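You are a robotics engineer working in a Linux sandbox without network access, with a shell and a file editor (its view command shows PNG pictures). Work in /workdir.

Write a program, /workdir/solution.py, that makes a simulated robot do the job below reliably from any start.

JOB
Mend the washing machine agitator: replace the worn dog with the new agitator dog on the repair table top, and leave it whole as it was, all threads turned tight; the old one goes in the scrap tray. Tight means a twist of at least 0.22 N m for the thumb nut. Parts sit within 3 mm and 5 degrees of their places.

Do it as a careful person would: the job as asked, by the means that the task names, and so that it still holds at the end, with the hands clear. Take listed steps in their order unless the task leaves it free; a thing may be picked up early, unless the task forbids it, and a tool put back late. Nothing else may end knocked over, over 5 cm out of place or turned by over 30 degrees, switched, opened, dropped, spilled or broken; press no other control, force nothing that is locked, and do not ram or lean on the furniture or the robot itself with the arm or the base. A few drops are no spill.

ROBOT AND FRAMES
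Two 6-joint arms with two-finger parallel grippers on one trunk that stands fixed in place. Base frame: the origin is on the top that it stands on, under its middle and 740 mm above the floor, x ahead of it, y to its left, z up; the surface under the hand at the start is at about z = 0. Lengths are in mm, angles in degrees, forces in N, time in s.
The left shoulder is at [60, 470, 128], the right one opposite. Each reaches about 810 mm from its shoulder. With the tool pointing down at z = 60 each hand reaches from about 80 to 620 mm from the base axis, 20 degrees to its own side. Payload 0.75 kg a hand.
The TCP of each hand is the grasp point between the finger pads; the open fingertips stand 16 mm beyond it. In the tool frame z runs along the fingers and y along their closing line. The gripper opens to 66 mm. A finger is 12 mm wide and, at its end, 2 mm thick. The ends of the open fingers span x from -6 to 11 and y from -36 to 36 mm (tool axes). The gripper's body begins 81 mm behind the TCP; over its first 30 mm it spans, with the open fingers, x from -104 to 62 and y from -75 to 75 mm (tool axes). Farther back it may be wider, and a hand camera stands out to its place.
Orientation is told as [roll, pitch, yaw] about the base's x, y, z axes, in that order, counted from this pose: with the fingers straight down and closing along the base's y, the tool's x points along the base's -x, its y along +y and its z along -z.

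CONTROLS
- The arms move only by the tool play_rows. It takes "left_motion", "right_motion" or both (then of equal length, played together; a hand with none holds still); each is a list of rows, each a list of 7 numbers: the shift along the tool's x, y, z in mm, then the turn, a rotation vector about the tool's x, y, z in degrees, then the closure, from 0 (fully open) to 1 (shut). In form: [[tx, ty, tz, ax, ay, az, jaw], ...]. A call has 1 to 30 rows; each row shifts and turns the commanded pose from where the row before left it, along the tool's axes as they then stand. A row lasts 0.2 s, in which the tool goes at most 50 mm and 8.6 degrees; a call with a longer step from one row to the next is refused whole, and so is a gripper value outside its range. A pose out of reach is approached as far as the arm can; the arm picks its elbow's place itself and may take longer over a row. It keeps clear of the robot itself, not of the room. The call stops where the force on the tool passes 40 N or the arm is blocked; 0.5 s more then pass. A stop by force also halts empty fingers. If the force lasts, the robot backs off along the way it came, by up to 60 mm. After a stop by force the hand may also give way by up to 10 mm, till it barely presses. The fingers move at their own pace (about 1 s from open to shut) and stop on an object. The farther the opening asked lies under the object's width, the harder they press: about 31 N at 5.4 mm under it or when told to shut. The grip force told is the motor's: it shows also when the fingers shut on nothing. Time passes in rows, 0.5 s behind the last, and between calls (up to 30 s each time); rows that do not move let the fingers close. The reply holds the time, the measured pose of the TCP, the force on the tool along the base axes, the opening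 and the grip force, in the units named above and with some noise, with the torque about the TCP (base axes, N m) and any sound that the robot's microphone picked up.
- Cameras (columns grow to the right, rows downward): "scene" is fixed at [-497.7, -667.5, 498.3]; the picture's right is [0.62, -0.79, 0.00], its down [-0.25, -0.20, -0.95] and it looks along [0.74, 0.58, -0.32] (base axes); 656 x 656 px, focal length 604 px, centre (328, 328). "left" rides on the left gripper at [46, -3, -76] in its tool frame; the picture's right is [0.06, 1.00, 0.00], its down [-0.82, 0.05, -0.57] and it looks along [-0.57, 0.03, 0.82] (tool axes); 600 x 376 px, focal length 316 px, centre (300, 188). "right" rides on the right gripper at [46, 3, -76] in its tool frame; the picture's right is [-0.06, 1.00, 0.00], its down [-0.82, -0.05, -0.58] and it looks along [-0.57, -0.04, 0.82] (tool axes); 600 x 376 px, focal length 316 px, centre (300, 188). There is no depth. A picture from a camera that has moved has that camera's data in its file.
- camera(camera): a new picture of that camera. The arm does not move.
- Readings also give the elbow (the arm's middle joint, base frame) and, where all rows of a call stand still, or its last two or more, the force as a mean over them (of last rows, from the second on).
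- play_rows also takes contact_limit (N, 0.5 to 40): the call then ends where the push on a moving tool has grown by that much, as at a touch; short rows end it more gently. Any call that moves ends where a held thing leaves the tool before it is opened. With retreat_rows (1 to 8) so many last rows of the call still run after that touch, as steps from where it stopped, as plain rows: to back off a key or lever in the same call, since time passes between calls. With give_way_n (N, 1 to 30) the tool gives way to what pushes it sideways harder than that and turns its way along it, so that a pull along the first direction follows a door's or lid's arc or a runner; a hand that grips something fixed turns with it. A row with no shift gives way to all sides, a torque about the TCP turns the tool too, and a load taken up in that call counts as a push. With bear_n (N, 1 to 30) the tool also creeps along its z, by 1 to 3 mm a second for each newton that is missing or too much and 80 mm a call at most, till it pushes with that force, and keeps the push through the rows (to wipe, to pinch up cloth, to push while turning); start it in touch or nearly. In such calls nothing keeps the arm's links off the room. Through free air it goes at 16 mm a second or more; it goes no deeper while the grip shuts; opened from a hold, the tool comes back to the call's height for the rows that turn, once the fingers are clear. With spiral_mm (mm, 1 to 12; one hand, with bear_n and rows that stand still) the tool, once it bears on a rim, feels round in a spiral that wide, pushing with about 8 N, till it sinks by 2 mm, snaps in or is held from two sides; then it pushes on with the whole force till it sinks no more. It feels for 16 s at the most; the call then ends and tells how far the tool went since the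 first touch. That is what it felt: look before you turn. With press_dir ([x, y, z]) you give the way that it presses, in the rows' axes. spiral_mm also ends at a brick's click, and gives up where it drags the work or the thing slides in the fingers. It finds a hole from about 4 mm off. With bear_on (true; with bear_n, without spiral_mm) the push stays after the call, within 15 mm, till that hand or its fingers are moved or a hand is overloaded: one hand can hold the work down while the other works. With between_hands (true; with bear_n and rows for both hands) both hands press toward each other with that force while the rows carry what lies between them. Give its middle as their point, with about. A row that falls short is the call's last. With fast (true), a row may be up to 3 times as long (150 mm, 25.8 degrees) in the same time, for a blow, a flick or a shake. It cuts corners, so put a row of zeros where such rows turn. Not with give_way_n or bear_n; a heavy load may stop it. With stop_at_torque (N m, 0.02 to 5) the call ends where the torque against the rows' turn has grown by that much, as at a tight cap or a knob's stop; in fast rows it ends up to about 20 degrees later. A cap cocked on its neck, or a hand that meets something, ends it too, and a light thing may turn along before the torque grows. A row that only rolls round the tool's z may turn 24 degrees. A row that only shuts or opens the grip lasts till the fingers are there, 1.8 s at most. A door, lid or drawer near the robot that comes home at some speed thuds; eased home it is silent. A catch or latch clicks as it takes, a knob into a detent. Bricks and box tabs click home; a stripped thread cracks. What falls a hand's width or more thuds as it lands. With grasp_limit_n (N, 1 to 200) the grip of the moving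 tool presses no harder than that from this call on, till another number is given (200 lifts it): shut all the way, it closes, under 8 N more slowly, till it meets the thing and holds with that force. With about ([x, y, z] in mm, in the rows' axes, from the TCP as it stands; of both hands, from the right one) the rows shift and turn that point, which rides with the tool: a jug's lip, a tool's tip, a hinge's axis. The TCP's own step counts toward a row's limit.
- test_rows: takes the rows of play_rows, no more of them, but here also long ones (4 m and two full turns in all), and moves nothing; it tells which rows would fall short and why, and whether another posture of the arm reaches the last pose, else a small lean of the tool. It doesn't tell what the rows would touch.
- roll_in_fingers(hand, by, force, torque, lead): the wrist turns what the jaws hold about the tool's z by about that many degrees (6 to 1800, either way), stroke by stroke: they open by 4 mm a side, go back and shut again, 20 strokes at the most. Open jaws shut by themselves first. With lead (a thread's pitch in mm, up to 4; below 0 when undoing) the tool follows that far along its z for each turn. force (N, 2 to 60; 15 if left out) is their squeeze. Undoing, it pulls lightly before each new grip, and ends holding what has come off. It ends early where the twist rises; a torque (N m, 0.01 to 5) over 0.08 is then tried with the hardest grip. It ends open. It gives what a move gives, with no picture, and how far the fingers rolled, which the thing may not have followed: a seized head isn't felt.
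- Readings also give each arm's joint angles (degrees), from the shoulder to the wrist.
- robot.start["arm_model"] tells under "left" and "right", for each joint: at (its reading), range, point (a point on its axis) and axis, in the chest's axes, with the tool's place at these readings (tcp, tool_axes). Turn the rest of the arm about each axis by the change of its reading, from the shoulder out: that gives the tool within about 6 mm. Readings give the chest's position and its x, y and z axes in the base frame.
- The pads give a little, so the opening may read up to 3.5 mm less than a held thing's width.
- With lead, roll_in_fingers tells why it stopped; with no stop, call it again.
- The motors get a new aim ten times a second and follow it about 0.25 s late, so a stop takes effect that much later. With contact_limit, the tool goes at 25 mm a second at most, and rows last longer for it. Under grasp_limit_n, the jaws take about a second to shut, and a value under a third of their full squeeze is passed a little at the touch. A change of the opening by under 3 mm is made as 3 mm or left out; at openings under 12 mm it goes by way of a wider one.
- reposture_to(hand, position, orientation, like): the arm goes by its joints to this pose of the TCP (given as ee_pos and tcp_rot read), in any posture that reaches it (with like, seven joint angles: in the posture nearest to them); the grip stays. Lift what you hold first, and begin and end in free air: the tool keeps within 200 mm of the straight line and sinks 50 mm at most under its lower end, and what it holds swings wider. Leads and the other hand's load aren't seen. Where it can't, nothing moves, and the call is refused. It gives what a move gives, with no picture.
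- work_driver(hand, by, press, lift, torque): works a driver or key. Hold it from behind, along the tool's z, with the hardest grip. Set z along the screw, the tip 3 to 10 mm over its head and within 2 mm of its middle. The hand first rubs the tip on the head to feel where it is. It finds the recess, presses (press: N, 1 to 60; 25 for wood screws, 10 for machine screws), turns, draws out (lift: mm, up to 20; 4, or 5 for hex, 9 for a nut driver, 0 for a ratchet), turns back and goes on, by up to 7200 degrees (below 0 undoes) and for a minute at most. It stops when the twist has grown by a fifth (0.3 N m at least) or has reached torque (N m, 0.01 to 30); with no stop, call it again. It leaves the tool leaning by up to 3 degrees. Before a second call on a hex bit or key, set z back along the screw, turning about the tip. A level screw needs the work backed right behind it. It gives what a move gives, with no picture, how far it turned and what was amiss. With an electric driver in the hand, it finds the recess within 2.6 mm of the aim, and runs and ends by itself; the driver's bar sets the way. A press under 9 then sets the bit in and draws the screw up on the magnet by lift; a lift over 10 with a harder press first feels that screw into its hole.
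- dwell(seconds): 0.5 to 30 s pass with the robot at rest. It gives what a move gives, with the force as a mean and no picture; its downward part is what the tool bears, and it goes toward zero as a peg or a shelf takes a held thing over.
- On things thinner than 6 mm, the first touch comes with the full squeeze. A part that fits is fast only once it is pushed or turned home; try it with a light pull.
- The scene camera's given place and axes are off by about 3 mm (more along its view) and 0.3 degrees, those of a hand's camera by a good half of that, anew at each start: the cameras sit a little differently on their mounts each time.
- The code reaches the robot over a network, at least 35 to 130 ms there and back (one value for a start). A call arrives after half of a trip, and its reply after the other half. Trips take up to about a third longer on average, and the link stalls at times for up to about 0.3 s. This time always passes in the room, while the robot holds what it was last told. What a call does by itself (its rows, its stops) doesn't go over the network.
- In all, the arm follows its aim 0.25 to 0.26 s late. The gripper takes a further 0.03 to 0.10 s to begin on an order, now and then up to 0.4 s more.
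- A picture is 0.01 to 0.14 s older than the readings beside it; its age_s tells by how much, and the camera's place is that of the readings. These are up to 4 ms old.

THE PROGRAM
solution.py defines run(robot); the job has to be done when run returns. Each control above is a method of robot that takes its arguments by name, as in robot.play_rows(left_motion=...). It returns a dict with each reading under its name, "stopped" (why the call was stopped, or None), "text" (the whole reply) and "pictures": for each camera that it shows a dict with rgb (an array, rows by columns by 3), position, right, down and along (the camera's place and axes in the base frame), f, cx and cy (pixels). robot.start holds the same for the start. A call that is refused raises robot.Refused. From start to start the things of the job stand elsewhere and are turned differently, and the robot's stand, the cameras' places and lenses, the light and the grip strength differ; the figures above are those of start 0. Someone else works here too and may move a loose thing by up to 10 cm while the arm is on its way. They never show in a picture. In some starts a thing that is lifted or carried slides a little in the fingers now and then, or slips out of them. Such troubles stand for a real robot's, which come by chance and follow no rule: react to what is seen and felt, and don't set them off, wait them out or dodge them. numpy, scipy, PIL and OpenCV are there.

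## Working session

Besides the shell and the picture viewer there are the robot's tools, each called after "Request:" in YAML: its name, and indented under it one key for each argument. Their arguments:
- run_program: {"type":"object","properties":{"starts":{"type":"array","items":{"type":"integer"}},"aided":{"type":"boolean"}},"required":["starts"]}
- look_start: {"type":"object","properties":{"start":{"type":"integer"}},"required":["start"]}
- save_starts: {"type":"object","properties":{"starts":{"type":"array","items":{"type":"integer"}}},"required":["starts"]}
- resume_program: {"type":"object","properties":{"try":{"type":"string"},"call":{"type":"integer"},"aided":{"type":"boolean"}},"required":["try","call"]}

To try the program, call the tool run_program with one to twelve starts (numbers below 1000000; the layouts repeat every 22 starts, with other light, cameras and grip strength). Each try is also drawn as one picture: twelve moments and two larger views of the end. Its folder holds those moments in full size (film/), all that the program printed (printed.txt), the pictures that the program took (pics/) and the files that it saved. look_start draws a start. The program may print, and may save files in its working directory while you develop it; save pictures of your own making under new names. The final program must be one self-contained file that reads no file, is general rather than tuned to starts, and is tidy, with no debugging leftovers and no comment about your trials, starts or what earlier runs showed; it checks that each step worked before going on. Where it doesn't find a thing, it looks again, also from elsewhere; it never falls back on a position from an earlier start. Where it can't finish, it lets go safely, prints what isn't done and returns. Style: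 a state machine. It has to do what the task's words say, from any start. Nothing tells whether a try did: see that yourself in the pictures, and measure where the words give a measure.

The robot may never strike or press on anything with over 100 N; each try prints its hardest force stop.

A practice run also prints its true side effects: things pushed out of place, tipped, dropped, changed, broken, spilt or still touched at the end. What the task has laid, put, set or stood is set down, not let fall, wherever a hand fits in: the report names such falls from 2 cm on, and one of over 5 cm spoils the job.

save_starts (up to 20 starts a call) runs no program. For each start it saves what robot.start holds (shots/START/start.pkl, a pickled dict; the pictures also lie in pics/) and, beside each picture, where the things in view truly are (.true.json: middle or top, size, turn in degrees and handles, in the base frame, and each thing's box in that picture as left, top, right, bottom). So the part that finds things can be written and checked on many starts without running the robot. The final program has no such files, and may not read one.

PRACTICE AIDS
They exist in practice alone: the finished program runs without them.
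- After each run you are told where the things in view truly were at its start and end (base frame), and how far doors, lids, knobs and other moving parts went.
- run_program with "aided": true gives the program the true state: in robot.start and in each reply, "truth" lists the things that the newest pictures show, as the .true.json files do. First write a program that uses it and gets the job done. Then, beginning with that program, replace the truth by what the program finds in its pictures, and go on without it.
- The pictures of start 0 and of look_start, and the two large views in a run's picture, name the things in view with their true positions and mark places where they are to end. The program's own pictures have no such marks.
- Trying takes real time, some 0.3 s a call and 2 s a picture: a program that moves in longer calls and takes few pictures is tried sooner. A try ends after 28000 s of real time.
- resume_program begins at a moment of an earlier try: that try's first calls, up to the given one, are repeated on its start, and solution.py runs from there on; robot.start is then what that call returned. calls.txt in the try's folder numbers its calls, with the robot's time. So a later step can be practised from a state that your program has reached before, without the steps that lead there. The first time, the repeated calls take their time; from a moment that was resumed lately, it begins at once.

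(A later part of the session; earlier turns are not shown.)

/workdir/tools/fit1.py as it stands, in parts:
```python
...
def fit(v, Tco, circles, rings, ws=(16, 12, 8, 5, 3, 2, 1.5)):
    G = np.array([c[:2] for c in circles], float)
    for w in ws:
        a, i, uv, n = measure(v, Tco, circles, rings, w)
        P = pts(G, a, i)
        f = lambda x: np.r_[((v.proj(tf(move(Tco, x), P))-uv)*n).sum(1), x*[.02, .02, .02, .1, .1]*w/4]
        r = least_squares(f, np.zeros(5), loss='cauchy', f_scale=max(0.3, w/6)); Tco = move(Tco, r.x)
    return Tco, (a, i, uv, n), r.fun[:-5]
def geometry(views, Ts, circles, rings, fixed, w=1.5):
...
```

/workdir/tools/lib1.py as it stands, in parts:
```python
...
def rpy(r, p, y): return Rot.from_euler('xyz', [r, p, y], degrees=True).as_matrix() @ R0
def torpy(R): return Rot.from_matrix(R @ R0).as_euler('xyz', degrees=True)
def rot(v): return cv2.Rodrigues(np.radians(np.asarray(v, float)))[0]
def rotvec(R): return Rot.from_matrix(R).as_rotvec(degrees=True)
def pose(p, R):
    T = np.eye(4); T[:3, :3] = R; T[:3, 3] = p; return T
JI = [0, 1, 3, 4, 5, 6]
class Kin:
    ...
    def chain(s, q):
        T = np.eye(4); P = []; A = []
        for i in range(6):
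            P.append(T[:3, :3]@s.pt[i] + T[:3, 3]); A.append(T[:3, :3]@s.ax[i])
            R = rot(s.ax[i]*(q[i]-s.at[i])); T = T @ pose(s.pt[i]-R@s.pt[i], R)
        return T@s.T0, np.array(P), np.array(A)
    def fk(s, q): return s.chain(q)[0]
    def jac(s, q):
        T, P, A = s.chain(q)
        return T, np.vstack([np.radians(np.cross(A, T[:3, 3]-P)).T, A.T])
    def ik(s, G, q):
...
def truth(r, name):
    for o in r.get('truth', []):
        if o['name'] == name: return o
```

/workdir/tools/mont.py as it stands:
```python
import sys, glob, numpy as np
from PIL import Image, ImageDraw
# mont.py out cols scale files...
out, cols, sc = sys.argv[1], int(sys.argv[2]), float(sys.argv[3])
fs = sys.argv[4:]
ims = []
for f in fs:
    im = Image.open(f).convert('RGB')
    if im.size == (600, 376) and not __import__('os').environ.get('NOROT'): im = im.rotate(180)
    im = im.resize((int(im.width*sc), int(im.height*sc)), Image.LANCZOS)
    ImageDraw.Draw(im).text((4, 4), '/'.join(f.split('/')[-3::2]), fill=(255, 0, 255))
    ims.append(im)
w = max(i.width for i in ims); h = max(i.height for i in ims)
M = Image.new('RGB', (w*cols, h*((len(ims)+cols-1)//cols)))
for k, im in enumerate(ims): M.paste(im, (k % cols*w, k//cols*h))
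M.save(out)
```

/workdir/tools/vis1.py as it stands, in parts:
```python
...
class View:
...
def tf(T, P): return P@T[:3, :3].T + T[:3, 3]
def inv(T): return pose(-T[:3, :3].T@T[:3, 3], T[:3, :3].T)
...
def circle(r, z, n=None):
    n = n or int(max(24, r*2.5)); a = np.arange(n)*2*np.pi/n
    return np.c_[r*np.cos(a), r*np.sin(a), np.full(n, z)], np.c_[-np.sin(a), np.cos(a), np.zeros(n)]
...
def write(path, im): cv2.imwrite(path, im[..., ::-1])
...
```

```bash
cd /workdir; grep -c '>>' runs/008_start*/out.txt; cat > tmp/q.py <<'EOF'
import sys; sys.path.insert(0,'tools')
from fit1 import *
rings=[(0,109,0,5),(0,47,0,60),(0,44,60,138),(0,62,75,125),(0,44,156,159),(0,41,161,202),(38.5,41,161,211),(0,14.5,161,229.5)]
circles=[(110,6,2,'far'),(42,212,2,'far'),(38,212,-1,'all'),(15.2,230.3,1,'all')]
allv=[];allT=[];meta=[]
for s in (0,7,15,10):
    d=pickle.load(open(f'runs/008_start{s}/log.pkl','rb'))
    A=np.array(truth(d['start'],'agitator base')['centre']); A[2]=0
    for k,e in enumerate(d['log']):
        if e['kind']!='pic': continue
        v=View(e['pic']); T0=inv(v.T)@pose(A,np.eye(3))
        try:
            T,M,res=fit(v,T0,circles[:2],rings,(30,24,16,12,8,5))
            T,M,res=fit(v,T,circles[:4],rings,(4,3,2,1.5))
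        except Exception as ex: continue
        nb=((M[1]==0)&(np.abs(res)<0.4)).sum(); nc=((M[1]>0)&(np.abs(res)<0.4)).sum()
        e['prev']=d['log'][max(0,k-2)]['r']; e['model']=d['start']['arm_model']
        if nb>60 and nc>80 and (np.abs(res)<0.4).mean()>0.8: allv.append(v); allT.append(T); meta.append((s,A,e))
print(len(allv),[sum(m[0]==s for m in meta) for s in (0,7,15,10)])
for w in (2,1.5,1.5):
    circles,allT,st=geometry(allv,allT,circles,rings,[(0,0),(0,1),(1,0)],w)
    print([tuple(np.round(c[:2],2).tolist()) for c in circles],np.round(st,2).tolist())
out=[]
for v,T,(s,A,e) in zip(allv,allT,meta):
    out.append(dict(s=s,A=A,Tco=T,Tread=v.T,r=e['r'],side=e['side'],prev=e['prev'],model=e['model'],cmd=e['cmd']))
pickle.dump((circles,out),open('tmp/cal.pkl','wb'))
EOF
python3 tmp/q.py; cat > tmp/q2.py <<'EOF'
import sys; sys.path.insert(0,'tools')
from fit1 import *
circles,out=pickle.load(open('tmp/cal.pkl','rb'))
def torque(K,q):
    T,P,A=K.chain(q)
    ms=[(1,0.8,P[1]+0.65*(P[2]-P[1])),(2,0.35,P[2]+0.4*(P[3]-P[2])),(3,0.45,P[3]+0.5*(P[4]-P[3])),(4,0.12,P[4]+0.45*(P[5]-P[4])),(5,0.7,tf(T,np.array([-8,0,-105.])))]
    return np.array([sum(A[j]@np.cross(c-P[j],[0,0,-9.81*m]) for l,m,c in ms if l>=j)/1000 for j in range(6)])
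for s in (0,7,15,10):
    O=[o for o in out if o['s']==s]; side=O[0]['side']; K=Kin(O[0]['model'][side])
    for o in O:
        Tt=pose(o['r'][side+'_ee_pos'],rpy(*o['r'][side+'_tcp_rot'])); o['X']=inv(Tt)@o['Tread']; o['Tt']=Tt
    X=pose(np.mean([o['X'][:3,3] for o in O],0),Rot.from_matrix([o['X'][:3,:3] for o in O]).mean().as_matrix())
    print('start',s,side,'X',X[:3,3],rotvec(X[:3,:3]),'spread',np.std([o['X'][:3,3] for o in O],0),np.std([rotvec(o['X'][:3,:3]@X[:3,:3].T) for o in O],0))
    for o in O:
        o['q']=K.ik(o['Tread']@inv(X),np.array(o['r'][side+'_joint angles'])[JI]); o['tau']=torque(K,o['q'])
        o['dq']=o['q']-np.array(o['prev'][side+'_joint angles'])[JI]; o['lag']=K.ik(o['cmd'],o['q'])-o['q']
    def res(x,feats):
        Xe=X@pose(x[:3],rot(x[3:6])); R=[]
        for o in O:
            dq=x[8:14]+sum(x[14+6*i:20+6*i]*f(o) for i,f in enumerate(feats))
            W=K.fk(o['q']+dq)@Xe@o['Tco']
            R.append(np.r_[tf(W,np.array([0,0,212.]))-o['A']-[x[6],x[7],212],np.degrees(W[:2,2])*3])
        return np.array(R)
    F={'tau':lambda o:o['tau'],'sgn':lambda o:np.tanh(o['tau']/0.02),'dir':lambda o:np.sign(o['dq'])}
    for names in ([],['tau'],['tau','dir'],['tau','sgn'],['tau','sgn','dir']):
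        feats=[F[n] for n in names]; n=14+6*len(feats)
        pr=np.r_[[1/1.5]*3,[1/0.2]*3,[1/0.4]*2,[1/2]*(n-8)]*0.2
        r=least_squares(lambda x:np.r_[res(x,feats).ravel(),x*pr],np.zeros(n)); R=res(r.x,feats)
        print(names,'rms',R.std(0)/[1,1,1,3,3],'he',r.x[:6],'off',r.x[8:14],*[r.x[14+6*i:20+6*i] for i in range(len(feats))])
print(np.array([o['tau'] for o in O])[:6])
EOF
python3 tmp/q2.py
```

```text
runs/008_start0/out.txt:0
runs/008_start10/out.txt:0
runs/008_start15/out.txt:0
runs/008_start7/out.txt:0
98 [25, 26, 18, 29]
[(110.0, 6.0), (42.0, 212.09), (37.87, 212.54), (15.29, 230.76)] [[12870.0, 0.07], [6342.0, 0.14], [9053.0, 0.09], [3498.0, 0.18]]
[(110.0, 6.0), (42.0, 212.08), (37.87, 212.54), (15.29, 230.75)] [[12880.0, 0.07], [6330.0, 0.13], [8952.0, 0.09], [3490.0, 0.16]]
[(110.0, 6.0), (42.0, 212.08), (37.87, 212.55), (15.29, 230.76)] [[12883.0, 0.07], [6331.0, 0.13], [8951.0, 0.09], [3488.0, 0.16]]
start 0 right X [ 46.47   1.96 -76.44] [-26.96 -28.55  90.2 ] spread [0.65 0.36 0.25] [0.06 0.05 0.03]
[] rms [0.18 0.16 0.21 0.03 0.05] he [ 0.18 -0.32 -5.03 -0.16 -0.24 -0.19] off [ 1.02  0.12  0.25 -0.87 -1.19 -1.63]
['tau'] rms [0.18 0.16 0.19 0.02 0.04] he [ 0.16 -0.03 -5.59 -0.18 -0.22 -0.18] off [ 1.04  0.11  0.65 -0.89 -1.31 -1.64] [ 0.   -0.   -0.06 -0.15 -0.22 -2.76]
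['tau', 'dir'] rms [0.18 0.14 0.19 0.02 0.03] he [ 0.17 -0.   -5.62 -0.17 -0.22 -0.18] off [ 1.04  0.03  0.55 -0.9  -1.32 -1.63] [ 0.    0.01 -0.03 -0.19 -0.17 -2.97] [ 0.01 -0.01 -0.01 -0.01  0.01 -0.01]
['tau', 'sgn'] rms [0.14 0.14 0.19 0.02 0.04] he [ 0.14  0.24 -5.99 -0.17 -0.23 -0.18] off [ 1.04  0.04  0.47 -0.89 -1.4  -1.64] [-0.   -0.   -0.11 -0.24 -0.06 -0.01] [-0.    0.04  0.47  0.02 -0.01 -0.35]
['tau', 'sgn', 'dir'] rms [0.14 0.11 0.18 0.03 0.03] he [ 0.14  0.28 -6.04 -0.17 -0.23 -0.19] off [ 1.04 -0.    0.46 -0.89 -1.42 -1.63] [-0.    0.01 -0.09 -0.21  0.05 -0.02] [-0.   -0.    0.46  0.01 -0.01 -0.4 ] [ 0.01 -0.01 -0.   -0.01  0.02  0.01]
start 7 left X [ 46.23  -2.73 -75.57] [-28.12 -26.48  83.58] spread [0.22 0.34 0.14] [0.04 0.04 0.03]
[] rms [0.24 0.25 0.23 0.07 0.06] he [-0.44 -2.07  0.   -0.05 -0.01 -0.01] off [ 0.12  0.01  0.09  1.07 -0.73  0.69]
['tau'] rms [0.24 0.25 0.19 0.06 0.05] he [-0.42 -1.48 -1.07 -0.06 -0.02 -0.02] off [ 0.13 -0.01  0.77  1.06 -0.98  0.69] [ 0.   -0.01 -0.11 -0.36 -0.25 -3.55]
['tau', 'dir'] rms [0.24 0.24 0.19 0.06 0.05] he [-0.46 -1.49 -1.03 -0.06 -0.03 -0.02] off [ 0.13 -0.03  0.77  1.06 -0.96  0.71] [-0.   -0.   -0.11 -0.37 -0.23 -3.55] [ 0.02 -0.   -0.   -0.    0.    0.03]
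['tau', 'sgn'] rms [0.23 0.24 0.19 0.06 0.04] he [-0.41 -1.26 -1.51 -0.05 -0.03 -0.02] off [ 0.13 -0.03  0.51  1.06 -1.06  0.68] [-0.   -0.01 -0.14 -0.35 -0.14  0.02] [-0.   -0.03  0.51  0.   -0.   -0.32]
['tau', 'sgn', 'dir'] rms [0.23 0.24 0.19 0.05 0.04] he [-0.44 -1.26 -1.47 -0.05 -0.03 -0.02] off [ 0.13 -0.04  0.51  1.06 -1.05  0.7 ] [ 0.   -0.   -0.15 -0.36 -0.08 -0.  ] [-0.   -0.04  0.51  0.   -0.01 -0.32] [ 0.02 -0.   -0.   -0.    0.    0.02]
start 15 right X [ 45.84   2.67 -76.41] [-26.85 -28.46  90.26] spread [0.2  0.73 0.15] [0.05 0.04 0.02]
[] rms [0.15 0.15 0.26 0.06 0.06] he [-1.   -0.6  -2.8  -0.13  0.07  0.1 ] off [ 0.59 -0.22  0.33 -1.47 -0.31  2.85]
['tau'] rms [0.14 0.14 0.26 0.05 0.05] he [-1.03 -0.43 -3.1  -0.14  0.08  0.11] off [ 0.59 -0.32  0.05 -1.48 -0.37  2.84] [-0.    0.02  0.1  -0.16 -0.25 -0.97]
['tau', 'dir'] rms [0.13 0.15 0.23 0.05 0.05] he [-1.04 -0.49 -2.96 -0.15  0.07  0.1 ] off [ 0.59 -0.26  0.35 -1.47 -0.34  2.8 ] [ 0.    0.01  0.01 -0.15 -0.2  -0.82] [ 0.01  0.02  0.02  0.   -0.    0.03]
['tau', 'sgn'] rms [0.14 0.14 0.25 0.05 0.04] he [-1.05 -0.3  -3.36 -0.14  0.08  0.11] off [ 0.59 -0.17  0.16 -1.47 -0.42  2.84] [ 0.    0.01  0.05 -0.11 -0.06 -0.02] [ 0.   -0.17  0.16  0.   -0.01 -0.27]
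['tau', 'sgn', 'dir'] rms [0.13 0.15 0.23 0.05 0.04] he [-1.05 -0.38 -3.21 -0.14  0.07  0.1 ] off [ 0.59 -0.14  0.3  -1.47 -0.39  2.81] [-0.    0.   -0.03 -0.12  0.07 -0.02] [ 0.   -0.14  0.3   0.01 -0.02 -0.26] [ 0.01  0.02  0.02  0.   -0.    0.03]
start 10 left X [ 46.44  -2.91 -75.7 ] [-28.09 -26.49  83.6 ] spread [0.22 0.22 0.12] [0.06 0.05 0.03]
[] rms [0.27 0.22 0.3  0.05 0.07] he [ 0.83 -2.42 -1.99 -0.27 -0.    0.04] off [ 1.52  0.14  0.12 -1.32 -1.75 -4.2 ]
['tau'] rms [0.26 0.2  0.26 0.05 0.05] he [ 0.85 -1.85 -2.96 -0.28 -0.01  0.03] off [ 1.52  0.14  0.05 -1.33 -1.99 -4.18] [ 0.   -0.    0.08 -0.39 -0.38 -3.5 ]
['tau', 'dir'] rms [0.26 0.19 0.26 0.05 0.05] he [ 0.83 -1.86 -2.93 -0.27 -0.01  0.03] off [ 1.52  0.12 -0.   -1.33 -1.98 -4.17] [ 0.    0.01  0.1  -0.43 -0.35 -3.59] [ 0.   -0.01  0.   -0.01  0.01  0.03]
['tau', 'sgn'] rms [0.25 0.2  0.26 0.05 0.05] he [ 0.86 -1.66 -3.32 -0.27 -0.02  0.02] off [ 1.52  0.05  0.13 -1.33 -2.06 -4.19] [ 0.    0.    0.05 -0.31 -0.31 -0.1 ] [ 0.    0.05  0.13 -0.01  0.   -0.3 ]
['tau', 'sgn', 'dir'] rms [0.24 0.19 0.26 0.05 0.05] he [ 0.85 -1.66 -3.33 -0.26 -0.02  0.02] off [ 1.52  0.03  0.12 -1.34 -2.06 -4.19] [-0.    0.01  0.06 -0.36 -0.25 -0.1 ] [-0.    0.03  0.12 -0.01  0.   -0.32] [ 0.01 -0.01 -0.   -0.02  0.01  0.02]
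[[ 0.    2.14  3.57 -0.16 -0.05  0.01]
 [ 0.    1.27  3.86 -0.02  0.2  -0.01]
 [ 0.    3.57  3.63  0.16 -0.07 -0.  ]
 [ 0.    4.38  3.54 -0.08 -0.15 -0.01]
 [ 0.    3.25  3.59 -0.11 -0.03  0.01]
 [ 0.    3.92  3.62 -0.1  -0.12 -0.01]]
```

```bash
cd /workdir; cat > tmp/q2.py <<'EOF'
import sys; sys.path.insert(0,'tools')
from fit1 import *
exec(open('tmp/tq.py').read())
for side in ('left','right'):
    Xs=[]
    for s in range(22):
        d=pickle.load(open(f'shots/{s}/start.pkl','rb'))
        X=inv(pose(d[side+'_ee_pos'],rpy(*d[side+'_tcp_rot'])))@View(d['pictures'][side]).T
        Xs.append(np.r_[X[:3,3],rotvec(X[:3,:3])])
    print(side,np.mean(Xs,0).round(3).tolist(),np.std(Xs,0))
for s in (0,7,15,10):
    d=pickle.load(open(f'runs/008_start{s}/log.pkl','rb')); L=[e for e in d['log'] if e['kind']=='move']; side=L[0]['side']; K=Kin(d['start']['arm_model'][side])
    qp=np.array(d['start'][side+'_joint angles'])[JI]; D=[]
    for e in L:
        r=e['r']; q=K.ik(pose(r[side+'_ee_pos'],rpy(*r[side+'_tcp_rot'])),np.array(r[side+'_joint angles'])[JI])
        T,Jm=K.jac(q); tq=np.degrees(Jm[:3].T)@np.array(r[side+'_force'])/1000+Jm[3:].T@np.array(r[side+'_torque'])
        D.append((e['cmd'],q,q-qp,torque(K,q),tq)); qp=q
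    def res(x,full=False):
        E=pose(x[:3],rot(x[3:6])); R=[]
        for c,q,dq,tau,tq in D:
            T,Jm=K.jac(q); G=E@c
            lag=np.linalg.solve(Jm,np.r_[G[:3,3]-T[:3,3],rotvec(G[:3,:3]@T[:3,:3].T)])
            R.append(lag if full else lag-x[6:12]*np.sign(dq)-x[12:18]*tau)
        return np.array(R)
    r=least_squares(lambda x:np.r_[res(x).ravel(),x*0.01],np.zeros(18),loss='soft_l1',f_scale=0.1); x=r.x
    T0=pose(d['start'][side+'_ee_pos'],rpy(*d['start'][side+'_tcp_rot'])); C0=pose(x[:3],rot(x[3:6]))@T0
    print(s,'cmd0-read0',C0[:3,3]-T0[:3,3],torpy(C0[:3,:3]),torpy(T0[:3,:3]),'band',x[6:12],'sag',x[12:18],'rms',res(x).std(0))
    lag=res(x,True); tq=np.array([v[4] for v in D]); tau=np.array([v[3] for v in D])
    print('   torque per deg',[np.polyfit((lag-x[12:18]*tau)[:,j],tq[:,j],1).round(2).tolist() for j in range(6)])
    if s==7:
        for k in range(10): print('   dq',D[k][2],'lag',lag[k],'tq',tq[k])
EOF
cat > tmp/tq.py <<'EOF'
def torque(K,q):
    T,P,A=K.chain(q)
    ms=[(1,0.8,P[1]+0.65*(P[2]-P[1])),(2,0.35,P[2]+0.4*(P[3]-P[2])),(3,0.45,P[3]+0.5*(P[4]-P[3])),(4,0.12,P[4]+0.45*(P[5]-P[4])),(5,0.7,tf(T,np.array([-8,0,-105.])))]
    return np.array([sum(A[j]@np.cross(c-P[j],[0,0,-9.81*m]) for l,m,c in ms if l>=j)/1000 for j in range(6)])
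EOF
python3 tmp/q2.py
```

```text
left [46.426, -2.809, -75.639, -28.06, -26.447, 83.609] [0.27 0.22 0.19 0.06 0.07 0.06]
right [46.507, 2.727, -76.309, -26.868, -28.556, 90.218] [0.68 0.74 0.13 0.05 0.06 0.07]
0 cmd0-read0 [-0.88  0.02  3.28] [-0.09  0.18  0.03] [-0.5  0.8  0.1] band [0.27 0.38 0.33 0.09 0.04 0.29] sag [-0.   -0.11 -0.19 -1.07 -0.42 -2.78] rms [0.1  0.2  0.18 0.11 0.15 0.15]
   torque per deg [[-0.5, 0.07], [0.36, 0.21], [-3.91, 0.06], [-0.39, 0.04], [-0.93, -0.02], [-0.19, 0.0]]
7 cmd0-read0 [-1.12  0.32  5.  ] [ 0.07 -0.06 -0.08] [ 0.6  0.8 -0.1] band [0.29 0.29 0.36 0.07 0.05 0.38] sag [-0.   -0.12 -0.17 -0.87 -0.74  2.46] rms [0.18 0.14 0.15 0.11 0.13 0.2 ]
   torque per deg [[-0.24, 0.01], [-0.01, 0.12], [-2.81, 0.14], [-0.55, 0.02], [-0.63, 0.01], [-0.16, -0.0]]
   dq [ -0.57 -16.92  18.59  11.74   5.3  -71.75] lag [-0.37 -0.52 -0.28  0.26  0.51 -0.53] tq [-0.28  0.14 -1.18 -0.03 -0.66  0.13]
   dq [ -6.85 -10.77  12.22 -12.64 -24.31 -36.89] lag [-0.14 -0.46 -0.16 -0.3  -0.19 -0.2 ] tq [ 0.33 -0.27 -1.14  0.42 -0.35  0.07]
   dq [ 34.84  23.28 -19.42 -17.35  18.78   5.5 ] lag [ 0.26 -0.18 -0.86 -0.07  0.11  0.14] tq [-0.48  0.11  1.11 -0.05  0.46 -0.11]
   dq [  4.23   7.09  -7.66  30.51   5.79 150.92] lag [ 0.5  -0.02 -1.04  0.13  0.2   0.69] tq [ 0.11  0.39  1.76 -0.27  0.7  -0.04]
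   dq [-16.49  -9.87   5.31   1.25  -2.82 -40.73] lag [-0.28 -0.92 -0.04  0.09 -0.03 -0.34] tq [-0.03 -0.   -1.33  0.2  -0.64  0.12]
   dq [18.85  5.29  3.19 -0.43 -4.72 54.91] lag [ 0.22  0.06 -0.4   0.23  0.13  0.4 ] tq [-0.02 -0.8  -0.74  0.1   0.24 -0.07]
   dq [ -15.67   -9.73    1.49  -21.51    3.25 -128.19] lag [-0.35 -0.59 -0.3  -0.2   0.05 -0.45] tq [ 0.34 -0.06 -1.06  0.25 -0.61  0.06]
   dq [-24.07  -9.7   14.84  13.73  -2.3  -27.28] lag [-0.17 -0.26 -0.37  0.1  -0.06 -0.26] tq [-0.06  0.11 -1.17  0.06 -0.48  0.1 ]
   dq [ 36.6   -3.53  -0.25 -16.29  -1.81  54.63] lag [ 0.52 -0.22 -0.93 -0.27  0.01  0.49] tq [-0.13  0.62  0.64 -0.14 -0.19 -0.06]
   dq [  0.06  18.65 -14.86  16.84   6.44  67.94] lag [-0.22 -0.18 -1.05  0.14  0.14  0.2 ] tq [ 0.25  0.02  1.23  0.08  0.67 -0.04]
15 cmd0-read0 [-1.56 -1.91  5.24] [-0.2   0.11  0.2 ] [-0.7  0.9  0.2] band [ 0.29  0.49  0.39  0.13 -0.    0.35] sag [-0.   -0.21 -0.04 -0.82 -0.87  2.72] rms [0.1  0.26 0.31 0.1  0.2  0.15]
   torque per deg [[-0.34, -0.01], [0.5, 0.33], [-2.69, -0.06], [-0.54, 0.02], [0.26, -0.07], [-0.19, 0.0]]
10 cmd0-read0 [-0.35 -0.72  5.01] [-0.02  0.04  0.01] [0.4 1.  0. ] band [0.33 0.32 0.51 0.1  0.06 0.37] sag [ 0.   -0.17 -0.21 -0.9  -0.52 -4.52] rms [0.27 0.21 0.34 0.11 0.13 0.23]
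   torque per deg [[-0.21, 0.0], [0.26, 0.13], [-2.35, 0.26], [-0.18, 0.04], [0.94, 0.02], [-0.15, 0.01]]
```

```bash
cd /workdir; cat > tmp/q2.py <<'EOF'
import sys; sys.path.insert(0,'tools')
from fit1 import *
for s in (0,2,4,6,9,12,13,15,18,19,21):
    d=pickle.load(open(f'shots/{s}/start.pkl','rb')); o=[]
    for side in ('left','right'):
        X=inv(pose(d[side+'_ee_pos'],rpy(*d[side+'_tcp_rot'])))@View(d['pictures'][side]).T
        o+=[X[:3,3],d[side+'_joint angles'][0]]
    print(s,*o)
d=pickle.load(open(f'runs/008_start15/log.pkl','rb')); side='right'; K=Kin(d['start']['arm_model'][side])
for e in [e for e in d['log'] if e['kind']=='pic'][:12]:
    r=e['r']; T=pose(r[side+'_ee_pos'],rpy(*r[side+'_tcp_rot'])); X=inv(T)@View(e['pic']).T; q=np.array(r[side+'_joint angles'])[JI]
    print(X[:3,3],q,'fk-read',K.fk(q)[:3,3]-T[:3,3],'world',T[:3,:3]@(X[:3,3]-[46.4,2.8,-76]))
EOF
python3 tmp/q2.py
```

```text
0 [ 46.09  -2.75 -75.69] 0.0 [ 45.26   2.41 -76.2 ] 35.4
2 [ 46.19  -2.7  -75.68] -0.3 [ 46.01   2.08 -76.48] 0.1
4 [ 46.62  -2.65 -75.7 ] 0.3 [ 46.77   3.75 -76.3 ] -5.2
6 [ 46.48  -2.54 -75.57] 60.1 [ 45.8    3.94 -76.54] 60.1
9 [ 46.18  -2.68 -75.89] 0.2 [ 45.56   2.91 -76.4 ] 35.7
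12 [ 46.98  -3.24 -75.58] 59.6 [ 46.88   1.83 -76.15] 60.7
13 [ 46.62  -2.75 -75.4 ] 0.1 [ 47.66   2.98 -76.08] 35.4
15 [ 46.1   -2.57 -76.09] 0.3 [ 45.89   3.62 -76.24] 36.4
18 [ 45.93  -3.29 -75.62] 0.3 [ 46.29   1.67 -76.2 ] 19.5
19 [ 46.53  -2.79 -75.5 ] 0.2 [ 46.98   3.37 -76.17] 49.6
21 [ 46.53  -2.8  -75.6 ] -0.2 [ 46.52   1.6  -76.28] 0.1
[ 45.79   3.49 -76.77] [ 62.   16.   55.3  18.  115.9  70.1] fk-read [-0.15  0.18  0.35] world [0.83 0.67 0.55]
[ 46.18   2.   -76.52] [ 61.6  13.4  64.2  -3.  113.1 -69.9] fk-read [-0.03  0.16 -0.13] world [0.49 0.77 0.36]
[ 46.21   2.06 -76.21] [ 70.   13.3  55.5 -15.4 116.8 -48.4] fk-read [ 0.04 -0.28 -0.06] world [0.57 0.5  0.23]
[ 46.88   2.02 -76.54] [ 61.6  19.   54.8 -13.8 117.9 -93.1] fk-read [-0.36  0.29  0.28] world [0.77 0.57 0.46]
[ 45.6    2.79 -76.4 ] [ 65.4   4.9  67.6   7.1 113.2  25.1] fk-read [ 0.03  0.02 -0.12] world [0.65 0.56 0.29]
[ 45.46   3.11 -76.27] [ 65.3   6.8  66.2  10.9 109.1  49.9] fk-read [ 0.07 -0.23  0.06] world [0.83 0.59 0.15]
[ 45.74   2.69 -76.26] [ 64.5 -11.4  90.8  10.  101.3   8.3] fk-read [-0.13 -0.53 -0.08] world [0.48 0.48 0.22]
[ 46.24   1.72 -76.36] [ 57.6  12.6  60.3  -7.3 118.9 -66.4] fk-read [ 0.22 -0.06 -0.14] world [0.85 0.76 0.17]
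[ 46.08   1.8  -76.18] [ 49.4  -9.8  83.9  -2.5  96.  -71.7] fk-read [-0.17  0.29 -0.27] world [0.66 0.76 0.36]
[ 45.77   3.37 -76.33] [ 62.5   4.9  73.7  20.5 105.3  61.6] fk-read [ 0.23  0.22 -0.35] world [0.66 0.61 0.17]
[ 45.88   1.98 -76.62] [ 62.1   5.1  71.6  -2.1 115.9 -26.3] fk-read [ 0.13  0.15 -0.34] world [0.89 0.59 0.44]
[ 45.7    2.06 -76.4 ] [ 63.2   5.1  73.7   0.  116.8 -23.7] fk-read [-0.2   0.03 -0.35] world [0.81 0.73 0.13]
```

```bash
cd /workdir; cat > tools/lib2.py <<'EOF'
import numpy as np, json, pickle, cv2
from scipy.spatial.transform import Rotation as Rot
np.set_printoptions(precision=2, suppress=True, linewidth=170)
OUT = open('out.txt', 'w') if __name__ != 'lib2' else None
def log(*a): print(*a, file=OUT, flush=True)
R0 = np.diag([-1., 1., -1.])
def rpy(r, p, y): return Rot.from_euler('xyz', [r, p, y], degrees=True).as_matrix() @ R0
def torpy(R): return Rot.from_matrix(R @ R0).as_euler('xyz', degrees=True)
def rot(v): return cv2.Rodrigues(np.radians(np.asarray(v, float)))[0]
def rotvec(R): return Rot.from_matrix(R).as_rotvec(degrees=True)
def pose(p, R=np.eye(3)):
    T = np.eye(4); T[:3, :3] = R; T[:3, 3] = p; return T
def tf(T, P): return np.asarray(P)@T[:3, :3].T + T[:3, 3]
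def inv(T): return pose(-T[:3, :3].T@T[:3, 3], T[:3, :3].T)
def up(z): return pose([0, 0, z])
JI = [0, 1, 3, 4, 5, 6]
class Kin:
    def __init__(s, model):
        s.at = np.array(model['at'])[JI]; s.rng = np.array(model['range'])[JI]
        s.pt = np.array(model['point'])[JI] + [0, 0, 128.]
        ax = np.array(model['axis'])[JI]; s.ax = ax/np.linalg.norm(ax, axis=1)[:, None]
        u, _, vt = np.linalg.svd(np.array(model['tool_axes']).T)
        s.T0 = pose(np.array(model['tcp']) + [0, 0, 128.], u@vt)
    def chain(s, q):
        T = np.eye(4); P = []; A = []
        for i in range(6):
            P.append(T[:3, :3]@s.pt[i] + T[:3, 3]); A.append(T[:3, :3]@s.ax[i])
            R = rot(s.ax[i]*(q[i]-s.at[i])); T = T @ pose(s.pt[i]-R@s.pt[i], R)
        return T@s.T0, np.array(P), np.array(A)
    def fk(s, q): return s.chain(q)[0]
    def jac(s, q):
        T, P, A = s.chain(q)
        return T, np.vstack([np.radians(np.cross(A, T[:3, 3]-P)).T, A.T])
    def ik(s, G, q):
        q = np.array(q, float)
        for i in range(60):
            T, Jm = s.jac(q)
            e = np.r_[G[:3, 3]-T[:3, 3], rotvec(G[:3, :3]@T[:3, :3].T)]
            if np.abs(e).max() < 1e-3: return q
            d = np.linalg.solve(Jm.T@Jm + 1e-5*np.eye(6), Jm.T@e)
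            q += d*min(1, 15/np.abs(d).max())
        return None
    def torque(s, q):
        T, P, A = s.chain(q)
        c = np.array([P[1]+0.65*(P[2]-P[1]), P[2]+0.4*(P[3]-P[2]), P[3]+0.5*(P[4]-P[3]), P[4]+0.45*(P[5]-P[4]), tf(T, [-8, 0, -105.])])
        m = np.array([0.8, 0.35, 0.45, 0.12, 0.7])
        return np.array([A[j]@np.cross(m[max(j-1, 0):]@(c[max(j-1, 0):]-P[j]), [0, 0, -9.81e-3]) for j in range(6)])
LOG = []
SAG = np.array([0, -0.13, -0.18, -0.9, -0.55, 0])
FLEX = np.array([0, 0, 0, -0.3, -0.28, -3.0])
def J(gap): return float(np.clip(1-gap/66., 0, 1))
class Hand:
    def __init__(s, robot, side, model=None, off=np.zeros(6)):
        s.robot, s.side = robot, side
        s.kin = Kin((model or robot.start['arm_model'])[side]); s.off = np.array(off, float)
        s.band = np.array([0.29, 0.36, 0.38, 0.1, 0.05, 0.35])
        s.take(robot.start); s.resync(); s.jaw = J(s.gap) if robot.start[side+'_gripper_force'] < 3 else 1.
    def take(s, r):
        s.r = r; s.read = pose(r[s.side+'_ee_pos'], rpy(*r[s.side+'_tcp_rot']))
        s.f = np.array(r[s.side+'_force']); s.gap = r[s.side+'_finger_gap']
        s.q = s.kin.ik(s.read, np.array(r[s.side+'_joint angles'])[JI])
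        s.T = s.true(s.q)
    def true(s, q): return s.kin.fk(q+s.off+FLEX*s.kin.torque(q))
    def solve(s, T, q):
        q = s.kin.ik(T, q+s.off)
        return None if q is None else q-s.off-FLEX*s.kin.torque(q)
    def resync(s):
        s.dir = np.zeros(6); s.cmd = s.q+SAG*s.kin.torque(s.q); s.aim = s.q.copy()
    def line(s, G, step=30., astep=6., start=None):
        q = s.q if start is None else start; T = s.true(q)
        rv = rotvec(G[:3, :3]@T[:3, :3].T); d = G[:3, 3]-T[:3, 3]
        n = max(1, int(np.ceil(max(np.linalg.norm(d)/step, np.linalg.norm(rv)/astep)))); Q = []
        for t in np.arange(1, n+1)/n:
            q = s.solve(pose(T[:3, 3]+t*d, rot(rv*t)@T[:3, :3]), q)
            assert q is not None and -61 < q[0] < 75.5 and (q > s.kin.rng[:, 0]+1).all() and (q < s.kin.rng[:, 1]-1).all(), ('reach', q)
            Q.append(q)
        return Q
    def follow(s, Q, jaw=None, hold=2, free=True, **k):
        if jaw is not None: s.jaw = jaw
        rows = []; last = s.q.copy(); C = s.kin.fk(s.cmd)
        for q in Q:
            mv = np.abs(q-last) > 0.04
            s.dir[mv] = np.sign(q-last)[mv]; last[mv] = q[mv]
            s.cmd = q+SAG*s.kin.torque(q)+s.band*s.dir
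            N = s.kin.fk(s.cmd); D = inv(C)@N; C = N
            rows.append([*map(float, D[:3, 3]), *map(float, rotvec(D[:3, :3])), s.jaw]); s.aim = q
        rows += [[0.]*6+[s.jaw]]*hold
        for i in range(0, len(rows), 30):
            r = s.robot.play_rows(**{s.side+'_motion': rows[i:i+30]}, **k); s.take(r)
            if r['stopped']: break
        A = s.true(s.aim); s.err = s.T[:3, 3]-A[:3, 3]
        s.say(r, 'err', s.err, 'dq', s.q-s.aim, 'dir', s.dir.astype(int))
        if r['stopped'] or 'bear_n' in k: s.resync()
        elif free: s.cmd = s.cmd+(s.q-s.aim)*0.9
        return r
    def say(s, r, *a):
        LOG.append(dict(kind='move', side=s.side, r={k: v for k, v in r.items() if k != 'pictures'}))
        log(f"t={r['t']}", s.T[:3, 3].round(1), torpy(s.T[:3, :3]).round(1), *a, 'F', s.f, r[s.side+'_torque'], 'gap', s.gap, r[s.side+'_gripper_force'], r['stopped'] or '')
        extra = [l for l in r['text'].split('\n') if not l.startswith(('t:', 'left_', 'right_', 'chest', 'left joints', 'right joints'))]
        if extra: log('   >>', extra)
    def go(s, G, step=30., astep=6., **k): return s.follow(s.line(G, step, astep), **k)
    def settle(s, G, tol=0.3, n=5, **k):
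        r = s.go(G, **k)
        for i in range(n):
            if np.linalg.norm(s.T[:3, 3]-G[:3, 3]) < tol: break
            r = s.go(G)
        return r
    def grip(s, jaw, **k):
        s.jaw = jaw; r = s.robot.play_rows(**{s.side+'_motion': [[0.]*6+[jaw]]}, **k); s.take(r); s.say(r, 'grip'); return r
    def dwell(s, t=1.):
        r = s.robot.dwell(seconds=t); s.take(r); s.say(r, 'dwell'); return r
    def look(s, tag='', cam=None):
        r = s.robot.camera(camera=cam or s.side)
        LOG.append(dict(kind='pic', side=s.side, cam=cam or s.side, tag=tag, T=s.T, q=s.q, r={k: v for k, v in s.r.items() if k != 'pictures'}, pic=r['pictures'][cam or s.side], truth=r.get('truth')))
        return r
def show(r, names=None):
    for o in r.get('truth', []):
        if names is None or any(n in o['name'] for n in names): log('   ', *[f'{v}' for k, v in o.items() if k != 'box'])
def save(robot):
    pickle.dump(dict(start={k: v for k, v in robot.start.items()}, log=LOG), open('log.pkl', 'wb'))
def truth(r, name):
    for o in r.get('truth', []):
        if o['name'] == name: return o
EOF
python3 - <<'EOF'
import pickle
m=pickle.load(open('/workdir/shots/0/start.pkl','rb'))['arm_model']
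open('/workdir/tools/s0.py','w').write(f"MODEL = {m}\nOFF = [1.04, 0.11, 0.4, -0.89, -1.31, -1.64]\n")
EOF
cat > tools/e5.py <<'EOF'
def run(robot):
    try: main(robot)
    finally: save(robot)
def main(robot):
    h = Hand(robot, 'right', MODEL, OFF); R = rpy(0, 0, 60); A = np.array([199, -99, 0.])
    at = lambda z, A=A, R=R: pose(A+[0, 0, z], R)
    h.settle(at(270), jaw=J(52)); h.look()
    h.go(at(232), step=8); h.settle(at(232)); h.look()
    h.grip(1.); h.dwell(); h.look()
    h.go(at(300), step=8); h.dwell(); r = h.look(); show(r, ['cup', 'base'])
    P = np.array([215, -390, 0.]); RP = rpy(0, 0, 30)
    h.go(at(300, P, RP)); h.go(at(85, P, RP)); r = h.look(); show(r, ['cup'])
    h.go(at(70, P, RP), step=3); r = h.look(); show(r, ['cup'])
    h.grip(J(52)); h.go(at(130, P, RP)); r = h.look(); show(r, ['cup'])
    h.go(at(270, P, RP)); h.go(at(270)); h.settle(at(235)); r = h.look(); show(r, ['nut'])
    h.go(at(195), step=8); h.settle(at(195)); h.look(); h.look(cam='scene')
EOF
cat tools/lib2.py tools/s0.py tools/e5.py > solution.py
```

```text
(no output)
```

Request:
run_program:
  starts: [0]
  aided: true

```text
start 0: the program ran to its end; ended at 60 s after 47 calls; force stops 0; side effects: none; picture: runs/009_start0/film.png
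truly, at the start (base frame, mm): agitator base middle [199.0, -99.0, 105.0], turned -104.0 degrees; thrust ring middle [199.0, -99.0, 57.0], turned -104.0 degrees; agitator dog middle [39.0, -170.0, 11.0], turned 13.0 degrees; auger sleeve middle [199.0, -99.0, 108.0], turned -104.0 degrees; retainer plate middle [199.0, -99.0, 166.0], turned -104.0 degrees; softener cup middle [199.0, -99.0, 198.0], turned -104.0 degrees; scrap top [191.0, 164.0, 4.0], turned -56.0 degrees; leaflet middle [507.0, -301.0, 133.0], turned -91.0 degrees; washer parts box middle [530.0, 420.0, 40.0], turned -78.0 degrees
truly, at the end (base frame, mm): agitator base middle [200.0, -99.0, 105.0], turned -104.0 degrees; thrust ring middle [200.0, -99.0, 57.0], turned -104.0 degrees; agitator dog middle [39.0, -170.0, 11.0], turned 13.0 degrees; auger sleeve middle [200.0, -99.0, 108.0], turned -104.0 degrees; retainer plate middle [200.0, -99.0, 166.0], turned -104.0 degrees; thumb nut middle [200.0, -99.0, 185.0], turned -104.0 degrees; softener cup middle [215.0, -390.0, 37.0], turned -133.0 degrees; scrap top [191.0, 164.0, 4.0], turned -56.0 degrees; scrap tray middle [191.0, 164.0, 11.0], turned -56.0 degrees; leaflet middle [507.0, -301.0, 133.0], turned -91.0 degrees; washer parts box middle [530.0, 420.0, 40.0], turned -78.0 degrees
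```

```bash
cd /workdir; cat runs/009_start0/out.txt | cut -c1-220; tail -3 runs/009_start0/calls.txt; python3 tools/mont.py tmp/a.png 4 0.8 $(ls runs/009_start0/pics/*_right.png | tail -n +2)
```

```text
t=3.0 [ 197.  -100.9  270.1] [ 0.1  0.  59.8] err [-2.02 -1.86  0.13] dq [ 0.13 -0.51  0.65  0.11 -0.14  0.34] dir [ 1  1 -1  1 -1 -1] F [-2.7 -6.6 -3.2] [-0.05, 0.06, -0.05] gap 52.1 0.1 
t=4.2 [200.  -99.8 269.2] [ 0.1 -0.1 60.3] err [ 0.97 -0.83 -0.77] dq [-0.21 -0.18  0.39  0.08 -0.28 -0.5 ] dir [-1  1 -1 -1  1 -1] F [-3.4 -6.  -3.7] [-0.01, 0.01, -0.05] gap 52.1 0.1 
t=5.4 [200.3 -98.8 270.4] [ 0.1  0.  59.8] err [1.36 0.19 0.43] dq [-0.23  0.17 -0.31  0.1   0.15 -0.  ] dir [ 1  1 -1 -1  1  1] F [-1.3 -6.1 -4.2] [0.08, 0.02, 0.08] gap 52.1 0.0 
t=6.7 [199.1 -98.3 270.1] [ 0.1  0.  59.8] err [0.14 0.68 0.13] dq [-0.04  0.16 -0.24  0.11  0.09  0.18] dir [ 1 -1  1 -1 -1  1] F [1.4 2.7 1.4] [0.04, 0.0, 0.07] gap 52.1 0.1 
t=7.8 [198.7 -98.  268.6] [-0.2 -0.1 60.2] err [-0.27  0.97 -1.36] dq [ 0.19  0.1   0.13 -0.22 -0.26 -0.05] dir [ 1 -1  1 -1 -1 -1] F [1.9 5.7 2.6] [-0.09, 0.08, -0.06] gap 52.1 0.2 
t=9.1 [198.1 -99.4 270.5] [-0.2  0.2 60.2] err [-0.85 -0.43  0.53] dq [ 0.17  0.07 -0.2  -0.16  0.39 -0.06] dir [-1 -1 -1  1  1  1] F [-0.3 -0.3 -3.5] [0.06, -0.04, 0.06] gap 52.1 0.1 
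t=11.2 [200.3 -96.9 231. ] [-0.   0.  59.8] err [ 1.34  2.14 -1.01] dq [-0.07  0.51 -0.48 -0.01  0.    0.11] dir [-1 -1  1  1 -1  1] F [1.8 5.4 2.1] [-0.02, -0.1, 0.0] gap 52.1 0.1 
t=12.4 [199.  -98.5 230.8] [ 0.2  0.1 60.3] err [ 0.06  0.51 -1.22] dq [-0.08  0.16  0.02  0.2  -0.08 -0.39] dir [ 1 -1  1  1 -1 -1] F [2.3 5.7 2.2] [-0.08, 0.0, -0.1] gap 52.1 0.2 
t=13.6 [199.2 -99.4 231.2] [-0.1  0.2 59.8] err [ 0.18 -0.38 -0.81] dq [-0.01  0.11  0.02 -0.07  0.12  0.17] dir [ 1 -1  1 -1  1  1] F [3.3 4.7 0.9] [0.04, 0.03, 0.08] gap 52.1 0.1 
t=14.8 [198.4 -99.8 231.7] [-0.1  0.3 59.8] err [-0.62 -0.79 -0.31] dq [ 0.07  0.05  0.   -0.05  0.3   0.25] dir [ 1 -1  1  1 -1 -1] F [ 2.1  3.3 -0.7] [0.02, -0.02, -0.05] gap 52.1 0.0 
t=16.0 [199.4 -99.2 232.8] [ 0.2 -0.3 60.3] err [ 0.38 -0.17  0.81] dq [-0.12 -0.2   0.11  0.12 -0.2  -0.44] dir [-1 -1  1  1 -1 -1] F [2.2 6.5 2. ] [-0.05, -0.02, -0.08] gap 52.1 0.0 
t=17.2 [198.2 -98.9 233.3] [-0.1 -0.4 59.8] err [-0.83  0.14  1.33] dq [ 0.21 -0.26  0.09 -0.18 -0.18  0.38] dir [ 1  1 -1 -1  1  1] F [-0.3 -2.9 -2.3] [0.02, 0.07, 0.05] gap 52.1 0.1 
t=18.4 [198.2 -98.7 233.4] [ 0.2 -0.4 59.8] err [-0.83  0.33  1.42] dq [ 0.07 -0.27  0.08  0.11 -0.22  0.26] dir [-1  1 -1  1  1 -1] F [-3.  -4.7 -2.2] [0.03, -0.07, -0.06] gap 52.1 0.1 
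t=19.8 [197.7 -98.9 233.8] [ 0.2  0.2 59.9] grip F [-4.2 -8.  -0.3] [0.29, 0.03, -0.06] gap 27.9 30.7 
t=21.4 [198.  -98.3 233.8] [ 0.3  0.  60.1] dwell F [-1.9 -1.5  1.5] [-0.21, 0.03, -0.04] gap 27.9 31.0 
   >> ['heard: pop']
t=24.3 [200.5 -99.2 299.3] [-0.1  0.2 59.9] err [ 1.48 -0.22 -0.72] dq [-0.19  0.22 -0.16 -0.04  0.19 -0.11] dir [-1  1 -1 -1  1  1] F [-2.4 -6.6 -4.5] [0.09, -0.04, 0.06] gap 27.9 30.5 
t=25.9 [200.7 -99.1 299.4] [ 0.   0.1 59.9] dwell F [-3.  -5.2 -5.1] [0.03, -0.06, 0.04] gap 27.9 30.7 
    agitator base [200.0, -99.0, 105.0] [220.0, 220.0, 210.0] -104.0 0 [0.0, 210.0]
    softener cup [202.0, -100.0, 263.0] [84.0, 84.0, 73.0] -104.0 0 [227.0, 300.0]
t=29.0 [ 215.9 -389.7  300.3] [-0.3  0.  30.4] err [0.93 0.27 0.33] dq [ 0.24  0.19 -0.18 -0.28 -0.01 -0.25] dir [-1 -1  1 -1  1 -1] F [1.8 3.  2.7] [0.03, 0.0, -0.04] gap 27.9 31.1 
t=31.6 [ 214.9 -389.6   85.6] [ 0.3  0.2 29.3] err [-0.12  0.36  0.62] dq [-0.21  0.1  -0.2   0.32  0.29  0.4 ] dir [-1  1  1  1 -1  1] F [0.3 0.8 0.1] [0.02, -0.06, 0.01] gap 27.9 30.9 
    softener cup [214.0, -390.0, 50.0] [84.0, 84.0, 73.0] -135.0 0 [13.0, 86.0]
t=33.9 [ 215.1 -389.7   72.2] [-0.2 -0.1 31.1] err [0.14 0.33 2.22] dq [ 0.3  -0.32 -0.28 -0.22  0.5  -0.7 ] dir [ 1  1  1 -1 -1 -1] F [-1.6 -1.3 12.9] [0.2, 0.3, 0.02] gap 27.9 30.9 
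    softener cup [215.0, -390.0, 37.0] [84.0, 84.0, 73.0] -133.0 0 [0.0, 73.0]
t=36.1 [ 214.7 -389.9   72.3] [-0.2  0.  31.2] grip F [-2.   0.8 -0.8] [-0.01, -0.09, -0.04] gap 52.1 0.0 
t=37.5 [ 215.  -390.9  127.7] [ 0.  -0.  29.6] err [-0.03 -0.91 -2.29] dq [-0.3   0.05  0.43  0.03 -0.48  0.08] dir [-1 -1 -1  1  1  1] F [-0.2 -0.2 -3.4] [0.01, -0.11, 0.08] gap 52.1 0.0 
    softener cup [215.0, -390.0, 37.0] [84.0, 84.0, 73.0] -133.0 0 [0.0, 73.0]
t=39.6 [ 215.3 -389.1  268.8] [ 0.1  0.2 30.1] err [ 0.31  0.87 -1.15] dq [ 0.08  0.22  0.1   0.11 -0.11  0.02] dir [ 1  1 -1  1  1 -1] F [-1.8 -1.8 -3.2] [0.01, -0.07, -0.01] gap 52.1 0.0 
t=42.6 [197.9 -99.9 273.3] [-0.1 -0.3 60. ] err [-1.13 -0.91  3.26] dq [ 0.18 -0.32 -0.21 -0.15  0.28  0.15] dir [ 1  1 -1 -1  1 -1] F [-2.7 -6.  -5. ] [0.1, 0.02, -0.08] gap 52.1 0.1 
t=44.0 [199.7 -98.8 230.2] [-0.2  0.3 60. ] err [ 0.67  0.22 -4.81] dq [-0.    0.3   0.53 -0.15 -0.46 -0.03] dir [-1 -1  1  1 -1 -1] F [1.5 6.  1.3] [-0.05, -0.05, -0.04] gap 52.1 0.0 
t=45.2 [199.9 -98.2 234.5] [-0.   0.1 60. ] err [ 0.87  0.76 -0.51] dq [-0.08  0.29 -0.29  0.01  0.13 -0.09] dir [-1 -1 -1  1  1 -1] F [-0.3 -0.4 -2.9] [0.03, -0.08, -0.1] gap 52.1 0.0 
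t=46.4 [199.5 -98.9 234.7] [-0.  -0.1 59.5] err [ 0.48  0.16 -0.29] dq [-0.05  0.01  0.04 -0.02 -0.13  0.44] dir [ 1 -1  1  1 -1  1] F [3.8 6.2 1.4] [0.02, -0.01, 0.08] gap 52.1 0.0 
t=47.6 [197.8 -98.7 235.8] [ 0.2 -0.3 60.5] err [-1.23  0.35  0.81] dq [ 0.12 -0.22  0.13  0.12 -0.21 -0.38] dir [ 1 -1 -1  1  1 -1] F [ 1.8  3.3 -1.5] [-0.09, -0.02, -0.07] gap 52.1 0.0 
t=48.8 [199.6 -99.3 237. ] [-0.  -0.2 59.6] err [ 0.6  -0.33  2.01] dq [-0.07 -0.11 -0.23 -0.04  0.18  0.31] dir [-1  1 -1 -1  1  1] F [-3.1 -5.8 -3.1] [0.07, -0.04, 0.06] gap 52.1 0.2 
t=50.0 [198.9 -99.3 234.7] [ 0.1 -0.2 60. ] err [-0.11 -0.25 -0.29] dq [-0.02 -0.19  0.3   0.05 -0.3  -0.03] dir [ 1  1  1  1 -1 -1] F [1.  1.9 2.7] [-0.06, -0.02, -0.1] gap 52.1 0.0 
    thumb nut [200.0, -99.0, 185.0] [34.0, 34.0, 18.0] -104.0 0 [176.0, 194.0]
t=52.2 [199.4 -99.1 196.9] [-0.1  0.  60.2] err [ 0.36 -0.06  1.91] dq [ 0.    0.02 -0.39 -0.11  0.43 -0.21] dir [ 1  1  1 -1 -1 -1] F [-0.4  0.4  2.2] [-0.04, 0.08, -0.03] gap 52.1 0.1 
t=53.4 [198.4 -99.3 194.1] [-0.1  0.1 59.7] err [-0.55 -0.29 -0.9 ] dq [ 0.1   0.02  0.15 -0.08 -0.02  0.38] dir [ 1  1  1  1 -1  1] F [2.1 1.8 2.2] [-0.08, -0.01, 0.1] gap 52.1 0.1 
t=54.6 [198.1 -98.7 195.1] [ 0.1  0.  60.2] err [-0.85  0.31  0.1 ] dq [ 0.09  0.01 -0.03  0.09  0.03 -0.14] dir [-1  1 -1  1 -1 -1] F [-2.8 -6.5 -1.9] [0.02, -0.09, -0.07] gap 52.1 0.0 
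t=55.8 [199.3 -98.  195.2] [-0.1 -0.3 59.9] err [0.34 1.04 0.22] dq [ 0.09  0.04 -0.1  -0.16 -0.19  0.17] dir [-1  1 -1 -1 -1  1] F [-1.4 -1.6 -1.4] [-0.02, 0.07, 0.08] gap 52.1 0.0 
t=57.0 [198.8 -99.9 193.2] [ 0.3  0.3 59.9] err [-0.23 -0.92 -1.83] dq [-0.19  0.03  0.31  0.34 -0.07 -0.14] dir [-1 -1  1  1  1 -1] F [1.4 5.7 1.5] [0.06, -0.1, -0.11] gap 52.1 0.0 
t=58.2 [199.5 -99.7 195.5] [-0.2  0.  59.9] err [ 0.47 -0.67  0.51] dq [ 0.01 -0.05 -0.03 -0.21  0.15  0.09] dir [ 1 -1 -1 -1  1  1] F [ 1.6  0.6 -2. ] [-0.03, 0.05, 0.05] gap 52.1 0.0 
t=59.4 [198.8 -98.2 195.8] [ 0.1 -0.2 60.4] err [-0.16  0.83  0.81] dq [ 0.04  0.01 -0.16  0.05 -0.02 -0.39] dir [ 1  1 -1  1 -1 -1] F [-2.1 -3.5 -2.3] [0.03, -0.04, -0.03] gap 52.1 0.0 
45 59.4 s play_rows
46 59.5 s camera
47 59.6 s camera
```

```bash
cd /workdir; cat > tools/e6.py <<'EOF'
def run(robot):
    h = Hand(robot, 'right', MODEL, OFF); R = rpy(0, 0, 60)
    h.go(pose([230, -210, 270], R)); h.dwell(3)
    c0 = h.cmd.copy(); q0 = h.q.copy(); D = []
    def step(c, hold=0):
        N = h.kin.fk(c0+c); d = inv(h.kin.fk(h.cmd))@N; h.cmd = c0+c
        r = robot.play_rows(right_motion=[[*map(float, d[:3, 3]), *map(float, rotvec(d[:3, :3])), 0.]]+[[0.]*7]*hold); h.take(r)
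        D.append(np.r_[r['t'], c*np.ones(6), h.q-q0, h.f, r['right_torque']])
    seq = list(np.arange(0, 1.55, 0.1))+[1.5]*3+list(np.arange(1.4, -1.55, -0.1))+[-1.5]*3+list(np.arange(-1.4, 0.55, 0.1))
    for c in seq: step(c)
    for c in [-1.5, -1.5, -1.5, 1.5, 1.5, 1.5, 1.0, 1.0, 0.5, 0.5, 0, 0, 0.5, 0.5, 1, 1]: step(c)
    for i in range(4): step(1, 20)
    np.save('D.npy', D)
EOF
cat tools/lib2.py tools/s0.py tools/e6.py > solution.py; cat > tools/plot.py <<'EOF'
import numpy as np, cv2
COL=[(200,0,0),(0,150,0),(0,0,220),(200,120,0),(150,0,150),(0,150,150),(0,0,0)]
def plot(series,w=620,h=420,title='',ylim=None):
    im=np.full((h,w,3),255,'uint8'); X=np.concatenate([s[0] for s in series]); Y=np.concatenate([s[1] for s in series])
    x0,x1,y0,y1=X.min(),X.max(),*(ylim or (Y.min(),Y.max()))
    P=lambda x,y:(int(45+(x-x0)/(x1-x0+1e-9)*(w-55)),int(h-25-(y-y0)/(y1-y0+1e-9)*(h-45)))
    def ticks(a,b):
        s=10**np.floor(np.log10((b-a)/4+1e-9)); s*=[1,2,5,10][int(np.searchsorted([2,4,8],(b-a)/4/s))]; return np.arange(np.ceil(a/s)*s,b+1e-9,s)
    for y in ticks(y0,y1): cv2.line(im,P(x0,y),P(x1,y),(220,220,220)); cv2.putText(im,f'{y:.3g}' if abs(y)>1e-9 else '0',(2,P(x0,y)[1]+4),0,0.4,(0,0,0))
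    for x in ticks(x0,x1): cv2.line(im,P(x,y0),P(x,y1),(220,220,220)); cv2.putText(im,f'{x:.4g}' if abs(x)>1e-9 else '0',(P(x,y0)[0]-10,h-8),0,0.4,(0,0,0))
    for k,(x,y) in enumerate(series):
        p=[P(a,b) for a,b in zip(x,y)]; cv2.polylines(im,[np.array(p)],False,COL[k%7],1,cv2.LINE_AA)
        for a in p: cv2.circle(im,a,2,COL[k%7],-1)
    cv2.putText(im,title,(50,14),0,0.5,(0,0,0)); return im
EOF
```

```text
(no output)
```

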